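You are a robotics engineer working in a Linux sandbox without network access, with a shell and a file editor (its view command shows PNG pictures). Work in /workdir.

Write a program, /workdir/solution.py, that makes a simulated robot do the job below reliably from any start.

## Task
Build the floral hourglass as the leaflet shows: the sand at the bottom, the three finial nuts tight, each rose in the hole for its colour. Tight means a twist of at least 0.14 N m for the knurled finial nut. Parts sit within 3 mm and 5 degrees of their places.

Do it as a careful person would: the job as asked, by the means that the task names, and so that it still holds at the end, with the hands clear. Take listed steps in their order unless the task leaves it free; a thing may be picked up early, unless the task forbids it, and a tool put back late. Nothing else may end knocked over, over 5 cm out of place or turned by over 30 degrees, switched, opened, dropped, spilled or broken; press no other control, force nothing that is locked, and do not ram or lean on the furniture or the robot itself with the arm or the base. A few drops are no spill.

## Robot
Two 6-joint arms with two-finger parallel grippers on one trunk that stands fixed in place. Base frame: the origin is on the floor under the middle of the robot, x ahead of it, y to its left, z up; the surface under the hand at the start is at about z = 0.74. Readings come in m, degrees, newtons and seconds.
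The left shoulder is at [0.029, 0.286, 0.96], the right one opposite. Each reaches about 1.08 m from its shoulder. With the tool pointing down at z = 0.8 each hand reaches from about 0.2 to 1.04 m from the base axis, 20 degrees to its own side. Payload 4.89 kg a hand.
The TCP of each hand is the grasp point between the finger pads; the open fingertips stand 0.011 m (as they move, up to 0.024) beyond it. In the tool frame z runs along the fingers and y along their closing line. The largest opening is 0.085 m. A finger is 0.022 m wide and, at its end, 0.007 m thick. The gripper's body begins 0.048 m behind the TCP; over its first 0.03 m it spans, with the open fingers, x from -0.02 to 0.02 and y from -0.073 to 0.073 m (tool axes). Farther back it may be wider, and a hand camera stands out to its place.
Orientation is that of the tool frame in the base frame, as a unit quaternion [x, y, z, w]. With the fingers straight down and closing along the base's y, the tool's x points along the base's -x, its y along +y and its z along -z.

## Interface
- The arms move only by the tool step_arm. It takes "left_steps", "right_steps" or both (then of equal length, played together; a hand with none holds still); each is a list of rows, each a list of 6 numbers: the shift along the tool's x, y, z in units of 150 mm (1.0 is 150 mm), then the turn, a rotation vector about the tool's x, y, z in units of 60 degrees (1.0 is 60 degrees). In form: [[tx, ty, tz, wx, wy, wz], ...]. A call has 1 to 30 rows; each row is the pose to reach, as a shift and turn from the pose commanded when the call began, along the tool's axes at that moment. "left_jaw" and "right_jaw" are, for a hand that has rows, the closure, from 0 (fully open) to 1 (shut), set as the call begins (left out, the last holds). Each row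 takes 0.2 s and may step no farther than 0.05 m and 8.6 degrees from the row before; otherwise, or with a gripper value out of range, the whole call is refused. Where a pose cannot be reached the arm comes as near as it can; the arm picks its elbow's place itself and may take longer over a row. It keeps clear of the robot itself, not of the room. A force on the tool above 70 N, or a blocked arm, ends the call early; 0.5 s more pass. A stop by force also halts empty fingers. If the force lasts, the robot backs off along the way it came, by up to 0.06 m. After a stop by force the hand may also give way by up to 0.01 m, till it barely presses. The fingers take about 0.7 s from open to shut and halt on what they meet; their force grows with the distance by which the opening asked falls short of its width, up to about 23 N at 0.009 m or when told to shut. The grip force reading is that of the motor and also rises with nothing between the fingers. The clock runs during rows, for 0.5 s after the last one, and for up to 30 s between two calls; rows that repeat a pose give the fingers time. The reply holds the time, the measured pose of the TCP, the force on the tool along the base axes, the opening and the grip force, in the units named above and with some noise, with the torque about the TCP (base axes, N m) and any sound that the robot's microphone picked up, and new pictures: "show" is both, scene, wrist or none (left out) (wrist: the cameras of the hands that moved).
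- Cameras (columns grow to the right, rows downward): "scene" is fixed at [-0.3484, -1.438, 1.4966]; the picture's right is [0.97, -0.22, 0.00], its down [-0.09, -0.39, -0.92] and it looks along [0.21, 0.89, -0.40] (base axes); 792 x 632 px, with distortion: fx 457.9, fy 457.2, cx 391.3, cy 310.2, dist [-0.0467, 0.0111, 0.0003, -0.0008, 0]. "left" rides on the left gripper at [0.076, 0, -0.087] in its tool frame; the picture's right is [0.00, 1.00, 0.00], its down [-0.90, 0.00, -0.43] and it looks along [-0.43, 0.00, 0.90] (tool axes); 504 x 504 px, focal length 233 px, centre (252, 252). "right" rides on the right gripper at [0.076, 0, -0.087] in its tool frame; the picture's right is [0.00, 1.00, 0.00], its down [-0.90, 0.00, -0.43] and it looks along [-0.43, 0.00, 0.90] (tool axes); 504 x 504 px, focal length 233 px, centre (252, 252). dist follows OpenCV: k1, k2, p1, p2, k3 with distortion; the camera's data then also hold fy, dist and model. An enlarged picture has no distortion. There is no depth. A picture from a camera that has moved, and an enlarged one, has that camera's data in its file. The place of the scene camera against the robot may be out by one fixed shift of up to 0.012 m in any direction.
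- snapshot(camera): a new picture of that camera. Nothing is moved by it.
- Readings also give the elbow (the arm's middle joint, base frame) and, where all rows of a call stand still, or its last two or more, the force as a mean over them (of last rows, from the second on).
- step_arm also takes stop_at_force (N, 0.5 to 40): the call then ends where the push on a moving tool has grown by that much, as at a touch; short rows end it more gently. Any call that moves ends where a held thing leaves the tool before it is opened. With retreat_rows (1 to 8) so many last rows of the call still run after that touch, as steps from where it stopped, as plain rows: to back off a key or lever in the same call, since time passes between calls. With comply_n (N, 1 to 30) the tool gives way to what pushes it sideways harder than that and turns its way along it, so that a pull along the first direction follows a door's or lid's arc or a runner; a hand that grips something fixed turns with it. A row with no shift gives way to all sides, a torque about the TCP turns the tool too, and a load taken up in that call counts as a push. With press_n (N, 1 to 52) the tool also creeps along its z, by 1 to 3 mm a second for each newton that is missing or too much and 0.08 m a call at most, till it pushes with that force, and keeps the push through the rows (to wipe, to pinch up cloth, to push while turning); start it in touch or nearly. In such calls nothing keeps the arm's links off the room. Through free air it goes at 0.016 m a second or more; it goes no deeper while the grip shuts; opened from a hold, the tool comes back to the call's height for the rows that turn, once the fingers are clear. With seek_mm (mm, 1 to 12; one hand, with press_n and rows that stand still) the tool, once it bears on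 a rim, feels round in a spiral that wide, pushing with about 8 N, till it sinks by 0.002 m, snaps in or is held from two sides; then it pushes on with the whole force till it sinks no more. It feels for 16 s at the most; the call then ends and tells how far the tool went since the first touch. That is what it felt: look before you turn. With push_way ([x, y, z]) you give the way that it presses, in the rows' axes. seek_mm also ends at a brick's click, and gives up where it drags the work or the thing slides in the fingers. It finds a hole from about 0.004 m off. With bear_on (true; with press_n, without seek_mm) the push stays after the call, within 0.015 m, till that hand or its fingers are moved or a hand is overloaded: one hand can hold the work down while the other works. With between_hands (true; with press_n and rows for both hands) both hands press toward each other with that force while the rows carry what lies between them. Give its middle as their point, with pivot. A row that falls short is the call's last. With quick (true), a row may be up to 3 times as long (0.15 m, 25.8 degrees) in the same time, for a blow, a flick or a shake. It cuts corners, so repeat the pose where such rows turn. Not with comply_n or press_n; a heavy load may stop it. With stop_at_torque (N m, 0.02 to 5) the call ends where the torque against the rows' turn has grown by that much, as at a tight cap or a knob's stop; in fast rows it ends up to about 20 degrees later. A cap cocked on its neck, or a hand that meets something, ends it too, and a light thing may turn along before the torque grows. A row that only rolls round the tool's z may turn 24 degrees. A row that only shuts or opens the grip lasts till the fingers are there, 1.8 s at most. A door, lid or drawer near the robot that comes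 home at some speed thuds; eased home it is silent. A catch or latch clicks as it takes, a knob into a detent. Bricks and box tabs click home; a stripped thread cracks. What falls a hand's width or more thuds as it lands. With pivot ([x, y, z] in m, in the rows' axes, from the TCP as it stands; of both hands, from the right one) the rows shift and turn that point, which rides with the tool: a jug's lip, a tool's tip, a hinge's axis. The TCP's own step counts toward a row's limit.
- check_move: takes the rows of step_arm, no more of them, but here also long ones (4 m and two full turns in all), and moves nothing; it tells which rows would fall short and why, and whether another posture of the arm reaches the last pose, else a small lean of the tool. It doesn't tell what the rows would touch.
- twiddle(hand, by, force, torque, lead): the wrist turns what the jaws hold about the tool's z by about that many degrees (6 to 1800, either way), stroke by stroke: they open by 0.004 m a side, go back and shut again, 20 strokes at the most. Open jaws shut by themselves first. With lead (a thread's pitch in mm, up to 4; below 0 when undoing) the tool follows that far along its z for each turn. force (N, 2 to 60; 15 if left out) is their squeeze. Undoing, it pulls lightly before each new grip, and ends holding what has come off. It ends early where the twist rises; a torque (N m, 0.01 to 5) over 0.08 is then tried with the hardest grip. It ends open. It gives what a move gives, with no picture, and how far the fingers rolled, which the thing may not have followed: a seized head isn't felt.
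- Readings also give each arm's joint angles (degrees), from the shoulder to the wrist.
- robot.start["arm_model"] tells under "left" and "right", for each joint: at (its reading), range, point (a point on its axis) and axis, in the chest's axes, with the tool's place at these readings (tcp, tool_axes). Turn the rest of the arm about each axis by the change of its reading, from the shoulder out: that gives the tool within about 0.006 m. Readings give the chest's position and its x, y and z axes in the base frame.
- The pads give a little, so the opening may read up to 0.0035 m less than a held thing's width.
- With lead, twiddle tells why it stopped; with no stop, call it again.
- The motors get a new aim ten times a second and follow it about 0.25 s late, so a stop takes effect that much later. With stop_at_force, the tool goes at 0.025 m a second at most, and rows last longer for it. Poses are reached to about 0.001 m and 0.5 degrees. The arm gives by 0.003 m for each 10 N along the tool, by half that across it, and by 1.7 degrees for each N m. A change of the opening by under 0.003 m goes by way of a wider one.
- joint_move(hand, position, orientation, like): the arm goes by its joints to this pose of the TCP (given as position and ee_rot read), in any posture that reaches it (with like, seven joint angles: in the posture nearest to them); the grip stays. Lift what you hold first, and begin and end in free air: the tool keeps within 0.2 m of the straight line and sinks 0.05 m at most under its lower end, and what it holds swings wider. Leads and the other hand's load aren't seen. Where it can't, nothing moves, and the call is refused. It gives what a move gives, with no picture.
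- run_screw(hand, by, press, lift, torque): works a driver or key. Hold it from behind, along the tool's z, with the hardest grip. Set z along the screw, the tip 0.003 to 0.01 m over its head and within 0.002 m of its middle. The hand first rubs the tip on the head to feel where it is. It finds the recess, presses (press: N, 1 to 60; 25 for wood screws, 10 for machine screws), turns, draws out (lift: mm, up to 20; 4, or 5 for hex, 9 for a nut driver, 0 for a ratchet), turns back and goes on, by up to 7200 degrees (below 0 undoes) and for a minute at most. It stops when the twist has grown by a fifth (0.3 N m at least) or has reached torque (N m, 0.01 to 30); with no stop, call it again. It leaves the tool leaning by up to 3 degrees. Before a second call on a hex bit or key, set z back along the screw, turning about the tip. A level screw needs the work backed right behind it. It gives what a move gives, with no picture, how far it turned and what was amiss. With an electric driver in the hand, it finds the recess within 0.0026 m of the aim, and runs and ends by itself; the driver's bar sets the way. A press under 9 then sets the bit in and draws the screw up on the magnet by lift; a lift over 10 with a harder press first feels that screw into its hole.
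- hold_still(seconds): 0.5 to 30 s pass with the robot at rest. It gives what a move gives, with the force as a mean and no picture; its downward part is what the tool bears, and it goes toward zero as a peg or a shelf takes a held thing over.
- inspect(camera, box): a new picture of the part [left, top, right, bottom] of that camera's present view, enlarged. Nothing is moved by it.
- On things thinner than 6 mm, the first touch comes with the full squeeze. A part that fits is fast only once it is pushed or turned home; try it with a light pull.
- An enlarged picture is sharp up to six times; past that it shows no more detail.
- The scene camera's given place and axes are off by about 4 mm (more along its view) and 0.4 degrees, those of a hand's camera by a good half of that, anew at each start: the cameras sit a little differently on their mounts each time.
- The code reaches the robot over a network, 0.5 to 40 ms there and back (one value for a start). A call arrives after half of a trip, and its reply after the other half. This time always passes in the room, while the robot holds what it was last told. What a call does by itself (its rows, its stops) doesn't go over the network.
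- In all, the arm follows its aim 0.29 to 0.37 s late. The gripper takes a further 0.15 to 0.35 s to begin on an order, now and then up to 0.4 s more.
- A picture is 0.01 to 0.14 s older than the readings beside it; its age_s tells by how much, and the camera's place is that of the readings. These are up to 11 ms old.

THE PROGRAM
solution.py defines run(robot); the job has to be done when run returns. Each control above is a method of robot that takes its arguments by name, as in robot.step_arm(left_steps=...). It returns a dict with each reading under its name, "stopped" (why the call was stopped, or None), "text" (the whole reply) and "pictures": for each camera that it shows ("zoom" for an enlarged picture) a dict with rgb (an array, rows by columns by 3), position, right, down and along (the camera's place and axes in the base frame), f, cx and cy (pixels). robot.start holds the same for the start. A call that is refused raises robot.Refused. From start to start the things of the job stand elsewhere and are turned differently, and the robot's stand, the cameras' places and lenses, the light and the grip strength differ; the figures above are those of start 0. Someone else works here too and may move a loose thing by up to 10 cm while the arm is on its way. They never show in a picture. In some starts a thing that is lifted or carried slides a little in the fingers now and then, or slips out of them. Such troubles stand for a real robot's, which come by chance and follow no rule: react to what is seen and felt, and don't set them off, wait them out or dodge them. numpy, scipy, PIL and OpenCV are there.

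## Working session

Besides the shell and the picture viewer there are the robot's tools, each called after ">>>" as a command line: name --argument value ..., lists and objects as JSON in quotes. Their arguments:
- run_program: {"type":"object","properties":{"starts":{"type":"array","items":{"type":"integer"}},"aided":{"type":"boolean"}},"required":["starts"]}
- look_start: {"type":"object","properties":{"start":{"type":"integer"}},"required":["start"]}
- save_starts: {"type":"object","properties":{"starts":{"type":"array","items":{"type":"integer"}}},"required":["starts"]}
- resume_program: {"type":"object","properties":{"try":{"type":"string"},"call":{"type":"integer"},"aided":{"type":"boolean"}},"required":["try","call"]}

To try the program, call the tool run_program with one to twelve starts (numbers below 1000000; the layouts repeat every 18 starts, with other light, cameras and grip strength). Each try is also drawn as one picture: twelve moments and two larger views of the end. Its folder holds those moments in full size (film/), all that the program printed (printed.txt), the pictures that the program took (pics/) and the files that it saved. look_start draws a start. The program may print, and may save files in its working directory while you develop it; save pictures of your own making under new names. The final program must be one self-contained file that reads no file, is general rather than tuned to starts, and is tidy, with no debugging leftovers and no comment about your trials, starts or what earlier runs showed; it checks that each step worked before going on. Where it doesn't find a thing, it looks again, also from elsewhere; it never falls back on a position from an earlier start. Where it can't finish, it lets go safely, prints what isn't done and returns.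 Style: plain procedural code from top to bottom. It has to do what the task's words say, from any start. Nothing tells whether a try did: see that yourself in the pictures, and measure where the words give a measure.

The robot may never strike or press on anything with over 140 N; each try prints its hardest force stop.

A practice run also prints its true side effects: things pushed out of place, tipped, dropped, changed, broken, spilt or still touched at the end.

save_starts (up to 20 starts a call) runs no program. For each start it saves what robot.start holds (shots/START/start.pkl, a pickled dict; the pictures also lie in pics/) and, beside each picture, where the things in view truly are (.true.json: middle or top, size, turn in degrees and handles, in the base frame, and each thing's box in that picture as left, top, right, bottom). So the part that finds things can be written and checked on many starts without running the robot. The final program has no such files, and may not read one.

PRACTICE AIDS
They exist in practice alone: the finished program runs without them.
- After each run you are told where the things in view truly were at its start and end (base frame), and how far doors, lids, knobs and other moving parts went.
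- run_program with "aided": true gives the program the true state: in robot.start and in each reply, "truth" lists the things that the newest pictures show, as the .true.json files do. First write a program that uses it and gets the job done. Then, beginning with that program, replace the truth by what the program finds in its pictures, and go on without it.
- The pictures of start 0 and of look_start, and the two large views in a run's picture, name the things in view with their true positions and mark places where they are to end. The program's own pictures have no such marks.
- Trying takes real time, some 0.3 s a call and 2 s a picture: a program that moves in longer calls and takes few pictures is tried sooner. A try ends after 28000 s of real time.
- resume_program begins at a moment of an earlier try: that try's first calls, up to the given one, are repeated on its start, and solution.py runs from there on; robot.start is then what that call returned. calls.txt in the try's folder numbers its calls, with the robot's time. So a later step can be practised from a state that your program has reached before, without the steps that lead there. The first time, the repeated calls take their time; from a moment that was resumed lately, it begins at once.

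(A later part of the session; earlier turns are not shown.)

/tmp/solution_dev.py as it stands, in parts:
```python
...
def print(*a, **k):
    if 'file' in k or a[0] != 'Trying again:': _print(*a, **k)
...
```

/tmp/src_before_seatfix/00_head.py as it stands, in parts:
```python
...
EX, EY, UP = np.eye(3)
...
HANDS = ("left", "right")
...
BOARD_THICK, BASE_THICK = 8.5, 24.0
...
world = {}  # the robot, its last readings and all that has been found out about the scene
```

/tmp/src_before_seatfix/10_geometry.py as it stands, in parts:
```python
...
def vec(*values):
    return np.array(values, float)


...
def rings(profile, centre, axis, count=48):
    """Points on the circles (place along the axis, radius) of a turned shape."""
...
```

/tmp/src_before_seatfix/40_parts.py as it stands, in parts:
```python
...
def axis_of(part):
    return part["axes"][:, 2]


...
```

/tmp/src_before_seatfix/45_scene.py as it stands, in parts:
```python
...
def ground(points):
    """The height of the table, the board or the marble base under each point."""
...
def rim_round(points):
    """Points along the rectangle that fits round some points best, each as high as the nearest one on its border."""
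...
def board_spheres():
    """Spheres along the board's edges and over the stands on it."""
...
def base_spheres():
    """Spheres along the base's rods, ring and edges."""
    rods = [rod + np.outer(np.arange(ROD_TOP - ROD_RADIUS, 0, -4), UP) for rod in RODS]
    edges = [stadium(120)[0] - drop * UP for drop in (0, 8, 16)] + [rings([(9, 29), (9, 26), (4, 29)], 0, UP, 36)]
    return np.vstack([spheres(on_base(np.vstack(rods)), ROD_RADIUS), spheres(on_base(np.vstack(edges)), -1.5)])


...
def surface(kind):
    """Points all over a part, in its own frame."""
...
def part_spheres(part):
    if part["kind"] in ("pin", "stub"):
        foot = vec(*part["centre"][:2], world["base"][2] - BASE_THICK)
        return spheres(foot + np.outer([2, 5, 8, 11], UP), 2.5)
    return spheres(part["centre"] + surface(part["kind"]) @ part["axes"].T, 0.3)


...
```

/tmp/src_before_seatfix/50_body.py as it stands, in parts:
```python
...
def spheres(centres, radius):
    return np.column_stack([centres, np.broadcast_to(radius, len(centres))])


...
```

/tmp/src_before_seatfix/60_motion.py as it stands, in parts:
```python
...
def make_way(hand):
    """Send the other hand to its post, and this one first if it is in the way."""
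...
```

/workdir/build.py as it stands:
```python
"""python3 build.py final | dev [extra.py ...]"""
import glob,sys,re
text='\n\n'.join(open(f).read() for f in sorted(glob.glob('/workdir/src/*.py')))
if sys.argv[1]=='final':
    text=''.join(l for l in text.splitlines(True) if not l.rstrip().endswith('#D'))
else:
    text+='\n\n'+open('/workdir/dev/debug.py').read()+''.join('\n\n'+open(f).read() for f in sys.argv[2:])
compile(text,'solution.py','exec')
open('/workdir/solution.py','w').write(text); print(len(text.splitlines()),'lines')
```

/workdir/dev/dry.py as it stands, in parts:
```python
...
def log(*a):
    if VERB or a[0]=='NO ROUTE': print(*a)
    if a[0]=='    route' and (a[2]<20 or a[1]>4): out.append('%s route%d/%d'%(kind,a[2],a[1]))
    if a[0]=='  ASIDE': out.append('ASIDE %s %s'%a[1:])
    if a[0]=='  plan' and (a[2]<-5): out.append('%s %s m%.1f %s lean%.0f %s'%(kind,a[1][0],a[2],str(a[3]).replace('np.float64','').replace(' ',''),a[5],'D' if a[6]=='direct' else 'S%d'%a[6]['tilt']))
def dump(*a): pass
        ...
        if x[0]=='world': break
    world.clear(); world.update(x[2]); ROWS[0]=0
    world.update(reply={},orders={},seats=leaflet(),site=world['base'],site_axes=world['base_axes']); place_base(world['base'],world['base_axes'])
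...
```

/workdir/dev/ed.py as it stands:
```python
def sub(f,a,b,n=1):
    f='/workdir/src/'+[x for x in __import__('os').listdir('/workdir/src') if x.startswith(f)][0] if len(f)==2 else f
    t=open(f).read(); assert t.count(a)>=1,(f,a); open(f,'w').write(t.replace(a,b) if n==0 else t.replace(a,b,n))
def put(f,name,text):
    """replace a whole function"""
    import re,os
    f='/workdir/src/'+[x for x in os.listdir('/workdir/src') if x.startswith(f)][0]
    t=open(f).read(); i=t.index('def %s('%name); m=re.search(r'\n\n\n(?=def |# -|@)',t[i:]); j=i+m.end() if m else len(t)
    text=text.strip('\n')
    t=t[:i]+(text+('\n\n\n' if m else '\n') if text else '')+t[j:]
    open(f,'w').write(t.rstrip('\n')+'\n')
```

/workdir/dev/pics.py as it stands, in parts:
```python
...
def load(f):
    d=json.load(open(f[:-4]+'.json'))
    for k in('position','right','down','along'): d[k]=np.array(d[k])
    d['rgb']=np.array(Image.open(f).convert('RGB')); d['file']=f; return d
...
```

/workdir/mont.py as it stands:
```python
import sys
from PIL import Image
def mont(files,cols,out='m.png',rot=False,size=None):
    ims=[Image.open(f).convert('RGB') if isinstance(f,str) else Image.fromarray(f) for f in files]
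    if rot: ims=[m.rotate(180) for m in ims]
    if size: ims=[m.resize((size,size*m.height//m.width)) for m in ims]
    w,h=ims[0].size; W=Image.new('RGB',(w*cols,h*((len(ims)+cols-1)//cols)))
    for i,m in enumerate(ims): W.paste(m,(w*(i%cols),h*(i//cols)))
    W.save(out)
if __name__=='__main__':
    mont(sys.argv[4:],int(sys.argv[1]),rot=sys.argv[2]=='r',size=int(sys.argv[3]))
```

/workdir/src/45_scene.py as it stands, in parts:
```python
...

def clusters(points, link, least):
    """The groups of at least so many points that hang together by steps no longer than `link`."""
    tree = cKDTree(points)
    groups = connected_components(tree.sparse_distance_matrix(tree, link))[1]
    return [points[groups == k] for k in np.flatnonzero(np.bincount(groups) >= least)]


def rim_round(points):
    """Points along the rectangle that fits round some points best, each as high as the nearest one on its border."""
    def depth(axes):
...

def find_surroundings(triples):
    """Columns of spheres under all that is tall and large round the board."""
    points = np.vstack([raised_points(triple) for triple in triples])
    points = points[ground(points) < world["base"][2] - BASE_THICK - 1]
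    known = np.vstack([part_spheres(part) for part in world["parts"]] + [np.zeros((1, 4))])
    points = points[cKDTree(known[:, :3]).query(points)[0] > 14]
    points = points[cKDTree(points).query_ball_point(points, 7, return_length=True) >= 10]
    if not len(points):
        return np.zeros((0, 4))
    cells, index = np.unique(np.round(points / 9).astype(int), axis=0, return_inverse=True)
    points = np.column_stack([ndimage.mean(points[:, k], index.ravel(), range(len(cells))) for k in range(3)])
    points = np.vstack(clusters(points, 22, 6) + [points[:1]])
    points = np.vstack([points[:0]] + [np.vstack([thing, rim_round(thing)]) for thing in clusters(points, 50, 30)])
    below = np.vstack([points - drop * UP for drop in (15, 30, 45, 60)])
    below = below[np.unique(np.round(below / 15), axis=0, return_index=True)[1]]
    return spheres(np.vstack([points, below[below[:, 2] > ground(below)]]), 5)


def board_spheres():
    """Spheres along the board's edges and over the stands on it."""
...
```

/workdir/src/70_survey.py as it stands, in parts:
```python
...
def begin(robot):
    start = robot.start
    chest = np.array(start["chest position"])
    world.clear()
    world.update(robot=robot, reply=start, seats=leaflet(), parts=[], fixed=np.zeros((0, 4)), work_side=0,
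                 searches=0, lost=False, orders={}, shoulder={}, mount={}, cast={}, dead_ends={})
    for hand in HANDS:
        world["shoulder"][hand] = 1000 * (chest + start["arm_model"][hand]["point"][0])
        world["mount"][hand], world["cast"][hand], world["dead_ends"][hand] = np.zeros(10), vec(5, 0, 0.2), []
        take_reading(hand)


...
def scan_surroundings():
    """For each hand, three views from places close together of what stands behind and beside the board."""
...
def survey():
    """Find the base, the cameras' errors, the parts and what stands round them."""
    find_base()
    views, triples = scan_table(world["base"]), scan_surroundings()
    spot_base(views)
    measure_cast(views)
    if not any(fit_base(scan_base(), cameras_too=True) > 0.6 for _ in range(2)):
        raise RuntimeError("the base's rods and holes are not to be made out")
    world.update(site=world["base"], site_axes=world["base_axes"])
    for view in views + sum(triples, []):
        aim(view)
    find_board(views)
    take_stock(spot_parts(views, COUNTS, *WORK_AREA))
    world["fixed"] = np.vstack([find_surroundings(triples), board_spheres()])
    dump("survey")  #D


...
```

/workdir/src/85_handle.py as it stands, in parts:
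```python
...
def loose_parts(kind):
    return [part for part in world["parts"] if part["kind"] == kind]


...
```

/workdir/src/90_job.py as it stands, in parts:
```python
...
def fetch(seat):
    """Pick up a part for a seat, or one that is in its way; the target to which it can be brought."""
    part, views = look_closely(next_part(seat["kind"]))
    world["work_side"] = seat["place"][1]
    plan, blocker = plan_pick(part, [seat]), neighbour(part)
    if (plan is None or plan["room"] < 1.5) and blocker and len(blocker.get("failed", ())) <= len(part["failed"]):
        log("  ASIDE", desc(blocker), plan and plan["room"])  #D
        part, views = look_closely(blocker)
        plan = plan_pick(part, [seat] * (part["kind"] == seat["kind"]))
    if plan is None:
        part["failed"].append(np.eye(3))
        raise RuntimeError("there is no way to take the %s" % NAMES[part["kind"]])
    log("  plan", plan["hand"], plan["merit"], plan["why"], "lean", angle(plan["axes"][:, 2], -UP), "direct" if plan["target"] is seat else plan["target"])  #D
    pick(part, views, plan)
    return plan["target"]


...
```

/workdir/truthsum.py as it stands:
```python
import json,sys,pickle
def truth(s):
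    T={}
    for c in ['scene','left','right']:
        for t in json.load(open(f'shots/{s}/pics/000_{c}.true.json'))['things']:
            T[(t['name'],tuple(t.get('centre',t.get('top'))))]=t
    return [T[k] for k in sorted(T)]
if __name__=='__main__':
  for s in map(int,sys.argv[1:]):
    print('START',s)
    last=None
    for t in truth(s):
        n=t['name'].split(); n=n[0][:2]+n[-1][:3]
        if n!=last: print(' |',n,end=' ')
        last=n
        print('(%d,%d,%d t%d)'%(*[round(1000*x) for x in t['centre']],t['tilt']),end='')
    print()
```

```bash
cd /workdir && export OMP_NUM_THREADS=1 OPENBLAS_NUM_THREADS=1 && grep -n '"fixed"' src/* | cut -c1-170 && python3 - <<'E'
exec(open('dev/ed.py').read())
put('45','clusters','''
def clusters(points, link, least):
    """The groups of at least so many points that hang together by steps no longer than `link`."""
    if not len(points):
        return []
    tree = cKDTree(points)
    groups = connected_components(tree.sparse_distance_matrix(tree, link))[1]
    return [points[groups == k] for k in np.flatnonzero(np.bincount(groups) >= least)]
''')
put('45','find_surroundings','''
def find_surroundings(triples):
    """Columns of spheres under all that is tall and large round the board."""
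    points = np.vstack([raised_points(triple) for triple in triples])
    points = points[ground(points) < world["base"][2] - BASE_THICK - 1]
    for part in world["parts"]:
        core = part["centre"] + np.outer(surface(part["kind"])[:, 2], axis_of(part))
        points = points[cKDTree(np.vstack([part_spheres(part)[:, :3], core])).query(points, 1, 0, 2, 15)[0] > 14]
    points = points[cKDTree(points).query_ball_point(points, 7, return_length=True) >= 10]
    if not len(points):
        return np.zeros((0, 4))
    cells, index = np.unique(np.round(points / 9).astype(int), axis=0, return_inverse=True)
    points = np.column_stack([ndimage.mean(points[:, k], index.ravel(), range(len(cells))) for k in range(3)])
    points = np.vstack([points[:0]] + clusters(points, 22, 6))
    points = np.vstack([points[:0]] + [np.vstack([thing, rim_round(thing)]) for thing in clusters(points, 50, 30)])
    below = np.vstack([points - drop * UP for drop in (15, 30, 45, 60)])
    below = below[np.unique(np.round(below / 15), axis=0, return_index=True)[1]]
    return spheres(np.vstack([points, below[below[:, 2] > ground(below)]]), 5)
''')
sub('45','''        points = points[cKDTree(np.vstack([part_spheres(part)[:, :3], core])).query(points, 1, 0, 2, 15)[0] > 14]
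''','''        solid = cKDTree(np.vstack([part_spheres(part)[:, :3], core]))
        points = points[np.isinf(solid.query(points, distance_upper_bound=14)[0])]
''')
E
cat > /tmp/c.py <<'E'
exec(open('/workdir/dev/load.py').read())
D={**pickle.load(open('/tmp/raw1.pkl','rb')),**pickle.load(open('/tmp/raw2.pkl','rb'))}
raised_points=lambda t:t
def box(t):
    t=t[t[:,2]<800]
    (cx,cy),(a,b),ang=cv2.minAreaRect(np.float32(t[:,:2])); return '(%d,%d %dx%d)'%(cx,cy,min(a,b),max(a,b))
for r in sorted(D,key=lambda r:int(r.split('start')[1])%18):
    w,P=D[r]; world.clear(); world.update(w)
    old=w['fixed'][w['fixed'][:,3]==5][:,:3]; new=find_surroundings(P)[:,:3]
    o=' '.join(box(t) for t in sorted(clusters(old,50,5),key=lambda t:-t[:,1].mean()) if (t[:,2]<800).sum()>3); n=' '.join(box(t) for t in sorted(clusters(new,50,5),key=lambda t:-t[:,1].mean()) if (t[:,2]<800).sum()>3)
    print(int(r.split('start')[1])%18,r[:3]+'_'+r[9:],n,'' if o==n else ' WAS '+o)
print(find_surroundings([np.zeros((0,3))]).shape, find_surroundings([vec(900,0,800)+np.random.rand(30,3)]).shape)
E
python3 /tmp/c.py
```

```text
src/50_body.py:117:    return np.asfortranarray(np.vstack(things + [world["fixed"], base_spheres(), other_arm]))
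src/70_survey.py:89:    world["fixed"] = np.vstack([find_surroundings(triples), board_spheres()])
src/85_handle.py:30:    others = np.vstack([part_spheres(each) for each in world["parts"] if each is not part] + [world["fixed"]])
0 020_54 (917,-17 67x434) (970,-569 289x290) 
0 021_0 (916,-14 66x426) (979,-553 260x303) 
1 021_1 (918,29 64x437) (974,-569 290x293) 
1 024_73 (917,25 67x440) (975,-568 289x302) 
2 020_56 (907,-84 68x434) (978,-569 284x303) 
2 021_2 (895,-85 66x437) (975,-570 289x294)  WAS (878,-85 95x437) (975,-570 289x294)
2 025_92 (896,-82 60x433) (966,-568 284x291)  WAS (877,-82 96x433) (966,-568 284x291)
3 021_3 (702,-109 66x445) (777,-569 291x300) 
3 024_75 (710,-112 40x436) (807,-566 240x282) 
4 021_4 (887,-58 71x432) (982,-567 290x308) 
4 024_76 (885,-61 73x432) (978,-569 289x302) 
5 021_5 (901,-95 65x434) (971,-569 295x297) 
5 024_77 (902,-99 67x440) (972,-569 291x292) 
6 021_6 (913,-105 72x439) (978,-570 292x300) 
6 024_78 (911,-105 68x437) (970,-570 291x296) 
7 021_7 (936,30 67x436) (1022,-570 288x294) 
7 024_79 (940,30 60x438) (1028,-569 288x301) 
7 025_79 (1267,421 30x248) (945,31 72x439) (1023,-570 291x296) 
8 020_62 (816,69 84x432) (879,-561 302x305) 
8 022_8 (816,68 64x435) (875,-570 290x293) 
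8 025_98 (817,74 78x443) (879,-570 290x313) 
9 020_63 (1014,-68 79x434) (1076,-569 288x297) 
9 022_9 (1013,-67 90x440) (1079,-570 290x306) 
9 024_81 (1011,-68 71x435) (1076,-571 290x297) 
9 025_81 (1333,475 16x267) (1007,-68 71x437) (1075,-570 293x293) 
10 020_64 (700,-81 77x437) (775,-570 291x301) 
10 024_82 (698,-83 77x436) (779,-568 289x306) 
10 022_10 (1012,374 45x290) (698,-83 66x435) (777,-570 291x302) 
11 020_65 (918,-68 74x435) (972,-568 291x293)  WAS (890,-68 124x435) (972,-568 291x293)
11 025_101 (916,-64 67x435) (975,-569 291x297)  WAS (889,-65 115x437) (975,-569 291x297)
12 020_66 (914,-87 59x436) (976,-569 289x296) 
12 025_102 (917,-86 66x434) (975,-572 291x296) 
13 024_85 (909,-15 84x439) (967,-570 289x289) 
13 025_85 (910,-15 69x438) (971,-569 289x290)  WAS (886,-14 117x438) (971,-569 289x290)
13 022_13 (1225,406 32x394) (933,-16 112x438) (973,-571 291x292)  WAS (1225,406 32x394) (909,-16 165x439) (973,-571 291x292)
14 020_68 (918,-92 67x434) (976,-570 291x302) 
14 025_104 (918,-83 72x444) (974,-571 290x297) 
15 020_69 (909,-75 66x440) (974,-569 289x298) 
15 025_105 (915,-76 66x439) (969,-564 284x306) 
16 020_70 (909,43 61x437) (968,-565 282x289) 
17 020_71 (866,-96 69x447) (925,-571 292x299) 
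17 022_17 (870,-96 70x438) (921,-571 287x294) 
(0, 4) (0, 4)
```

```bash
cd /workdir && export OMP_NUM_THREADS=1 OPENBLAS_NUM_THREADS=1 && python3 - <<'E'
exec(open('dev/ed.py').read())
sub('70','''    world["fixed"] = np.vstack([find_surroundings(triples), board_spheres()])
    dump("survey")  #D
''','''    world.update(fixed=board_spheres(), surroundings=find_surroundings(triples))
    dump("survey")  #D


def review_surroundings():
    """Measure anew what stands round the board, in case stray points have walled a part in."""
    log("REVIEW")  #D
    for hand in HANDS:
        make_way(hand)
    world["surroundings"] = find_surroundings(scan_surroundings())
''')
sub('70','''parts=[], fixed=np.zeros((0, 4)), work_side=0,
                 searches=0, lost=False, orders={}, shoulder={}, mount={}, cast={}, dead_ends={})''','''parts=[], work_side=0, searches=0, lost=False,
                 fixed=nothing, surroundings=nothing, orders={}, shoulder={}, mount={}, cast={}, dead_ends={})''')
sub('70','''    chest = np.array(start["chest position"])
''','''    chest, nothing = np.array(start["chest position"]), np.zeros((0, 4))
''')
sub('50','''[world["fixed"], base_spheres(), other_arm]''','''[world["fixed"], world["surroundings"], base_spheres(), other_arm]''')
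sub('85','''    others = np.vstack([part_spheres(each) for each in world["parts"] if each is not part] + [world["fixed"]])
''','''    others = [part_spheres(each) for each in world["parts"] if each is not part]
    others = np.vstack(others + [world["fixed"], world["surroundings"]])
''')
sub('90','''        part["failed"].append(np.eye(3))
''','''        part["failed"].append(np.eye(3))
        review_surroundings()
        world["lost"] = True
''')
sub('/workdir/dev/dry.py','world.clear(); world.update(x[2]);','world.clear(); world.update(surroundings=np.zeros((0,4))); world.update(x[2]);')
E
cat dev/x_fault.py | head -50; cat dev/x_part.py; ls dev
```

```text
CAP = 3600
_pick = pick
_rng = {}
_truth = {}
def pick(part, views, plan):
    _pick(part, views, plan)
    rng = _rng.setdefault('r', np.random.default_rng(int(abs(part['centre'][0]) * 1000)))
    step = sum(s['done'] for s in world['seats'])
    p = {'glass': 1, 'cup': 1, 'plate': 1, 'sleeve': .2, 'bead': .5 * (part['centre'][2] > 753), 'nut': .6}.get(part['kind'], .4)
    if step in _rng: return
    _rng[step] = 1
    if rng.random() > p: return
    held = world['held']; hand = held['hand']
    up = rng.choice([-20, 0, 0, 30, 70]); side = heading(rng.uniform(0, 360)) * max(up, 0) / 4
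    position, axes = ordered(hand)
    goal = position + up * UP + side, turn(heading(rng.uniform(0, 360)), rng.uniform(0, 6)) @ axes
    if clearance(hand, *goal, held['width'] + 6, obstacles(hand), load_boxes(held)) > 5:
        move(hand, *goal, rest=0)
    set_gap(hand, min(held['width'] + 6, 85)); set_gap(hand, 0)
    log('DROP', part['kind'], up, pose(hand)[0])
    check_hold()
_picture = picture
def picture(hand, box=None):
    robot = world["robot"]
    r = robot.snapshot(camera=hand) if box is None else robot.inspect(camera=hand, box=[int(x) for x in box])
    for t in r.get('truth') or []:
        _truth[(t['name'][-12:], tuple(np.round(np.array(t.get('centre', t.get('top'))) * 1000).astype(int).tolist()), round(t.get('tilt', -1)))] = 1
    return make_view(r['pictures'][hand if box is None else 'zoom'], hand, world["reply"])
_search = search
def search(*a):
    _truth.clear(); _search(*a); log('TRUTH', sorted(_truth))
_print = print
def print(*a, **k):
    if 'file' in k or a[0] != 'Trying again:': _print(*a, **k)
_run_down = run_down
def run_down(seat):
    if 'r' in _rng and not seat.get('cut') and _rng['r'].random() < .4:
        seat['cut'] = 1
        raise RuntimeError('CUT')
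    _run_down(seat)
def choose():
    for k, s in enumerate(world["seats"]): s["skip"] = k not in (2, 5, 15, 16, 17, 18)
cal.pkl
debug.py
dry.py
ed.py
entries.py
heldset.py
hv.py
lib0.py
load.py
looks.py
mc.py
mkworld.py
pics.py
pv.py
rawpts.py
show.sh
solution_013.py
sum.py
vv.py
w0.pkl
w1.pkl
w10.pkl
w11.pkl
w13.pkl
w16.pkl
w2.pkl
w3.pkl
w4.pkl
w5.pkl
w6.pkl
w7.pkl
w8.pkl
w9.pkl
world0.pkl
world1.pkl
world10.pkl
world11.pkl
world13.pkl
world16.pkl
world2.pkl
world4.pkl
world5.pkl
world7.pkl
world8.pkl
world9.pkl
x_cal.py
x_fault.py
x_part.py
x_reach.py
x_scan.py
```

```bash
cd /workdir && python3 - <<'E'
exec(open('dev/ed.py').read())
sub('90','''        review_surroundings()
        world["lost"] = True
''','''        review_surroundings()
''')
E
cat > dev/x_wall.py <<'E'
def choose():
    for k, s in enumerate(world["seats"]): s["skip"] = k > 1
    cup = loose_parts("cup")[0]
    world["surroundings"] = np.vstack([world["surroundings"], spheres(rings([(z, 38) for z in (0, 15, 30)], cup["centre"], UP, 24), 5)])
E
python3 build.py dev dev/x_wall.py
```

```text
2076 lines
```

>>> run_program --starts '[85]'

```text
start 85: the program ran to its end; ended at 185 s after 144 calls; force stops 0; side effects: none; picture: runs/026_start85/film.png
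truly, at the start (base frame, m): sand glass middle [0.855, 0.016, 0.79], turned 72.0 degrees; brass top cup middle [0.733, -0.25, 0.764], turned -90.0 degrees; fluted pillar sleeve middle [0.487, 0.381, 0.762], turned -160.0 degrees; fluted pillar sleeve middle [0.566, 0.145, 0.771], turned 10.0 degrees; large pearl bead middle [0.618, 0.16, 0.757], turned -29.0 degrees; fluted pillar sleeve middle [0.528, 0.39, 0.762], turned -176.0 degrees; fluted pillar sleeve middle [0.805, 0.134, 0.762], turned -148.0 degrees; large pearl bead middle [0.505, -0.126, 0.757], turned 91.0 degrees; fluted pillar sleeve middle [0.632, 0.293, 0.771], turned 167.0 degrees; fluted pillar sleeve middle [0.469, 0.214, 0.762], turned 47.0 degrees; large pearl bead middle [0.812, -0.162, 0.748], turned 1.0 degrees; marble top plate middle [0.718, 0.265, 0.775], turned -90.0 degrees; pink silk rose head middle [0.649, -0.28, 0.76], turned 60.0 degrees; cream silk rose head middle [0.562, -0.465, 0.756], turned -24.0 degrees; pink silk rose head middle [0.802, -0.276, 0.756], turned 149.0 degrees; cream silk rose head middle [0.721, -0.445, 0.76], turned -15.0 degrees
truly, at the end (base frame, m): sand glass middle [0.678, -0.05, 0.825], turned 20.0 degrees; brass top cup middle [0.678, -0.05, 0.875], turned -90.0 degrees; fluted pillar sleeve middle [0.487, 0.381, 0.762], turned -160.0 degrees; fluted pillar sleeve middle [0.566, 0.145, 0.771], turned 9.0 degrees; large pearl bead middle [0.618, 0.16, 0.757], turned -29.0 degrees; fluted pillar sleeve middle [0.528, 0.39, 0.762], turned -176.0 degrees; fluted pillar sleeve middle [0.805, 0.134, 0.762], turned -148.0 degrees; large pearl bead middle [0.505, -0.126, 0.757], turned 91.0 degrees; fluted pillar sleeve middle [0.632, 0.293, 0.771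], turned 167.0 degrees; fluted pillar sleeve middle [0.469, 0.214, 0.762], turned 47.0 degrees; large pearl bead middle [0.812, -0.162, 0.748], turned 1.0 degrees; marble top plate middle [0.718, 0.265, 0.775], turned -90.0 degrees; pink silk rose head middle [0.649, -0.28, 0.76], turned 60.0 degrees; cream silk rose head middle [0.562, -0.465, 0.756], turned -24.0 degrees; pink silk rose head middle [0.802, -0.276, 0.756], turned 149.0 degrees; cream silk rose head middle [0.721, -0.445, 0.76], turned -15.0 degrees
Trying again: there is no way to take the cup
Not fitted: sleeve, sleeve, sleeve, bead, bead, bead, sleeve, sleeve, sleeve, plate, nut, nut, nut, pink rose, cream rose, cream rose, pink rose, orange rose
```

```bash
cd /workdir && python3 build.py final && awk 'length>120' solution.py | wc -l && grep -n "#D\|log(\|dump(\|trace(\|open(\|pickle\|truth" solution.py | grep -v "np.log\|np.trace"; python3 - <<'E'
import ast,re
src=open('/workdir/solution.py').read(); t=ast.parse(src)
names=[n.name for n in t.body if isinstance(n,ast.FunctionDef)]
for n in t.body:
    if isinstance(n,ast.Assign):
        for x in ast.walk(n.targets[0]):
            if isinstance(x,ast.Name): names.append(x.id)
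print('unused',[n for n in names if len(re.findall(r'\b%s\b'%n,src))<2])
for f in t.body:
    if isinstance(f,ast.FunctionDef):
        st={x.id for x in ast.walk(f) if isinstance(x,ast.Name) and isinstance(x.ctx,ast.Store)}|{a.arg for a in f.args.args}
        ld={x.id for x in ast.walk(f) if isinstance(x,ast.Name) and isinstance(x.ctx,ast.Load)}
        if st-ld-{'_'}: print(f.name,st-ld)
E
cp solution.py /tmp/final_a.py
```

```text
1994 lines
0
unused []
```

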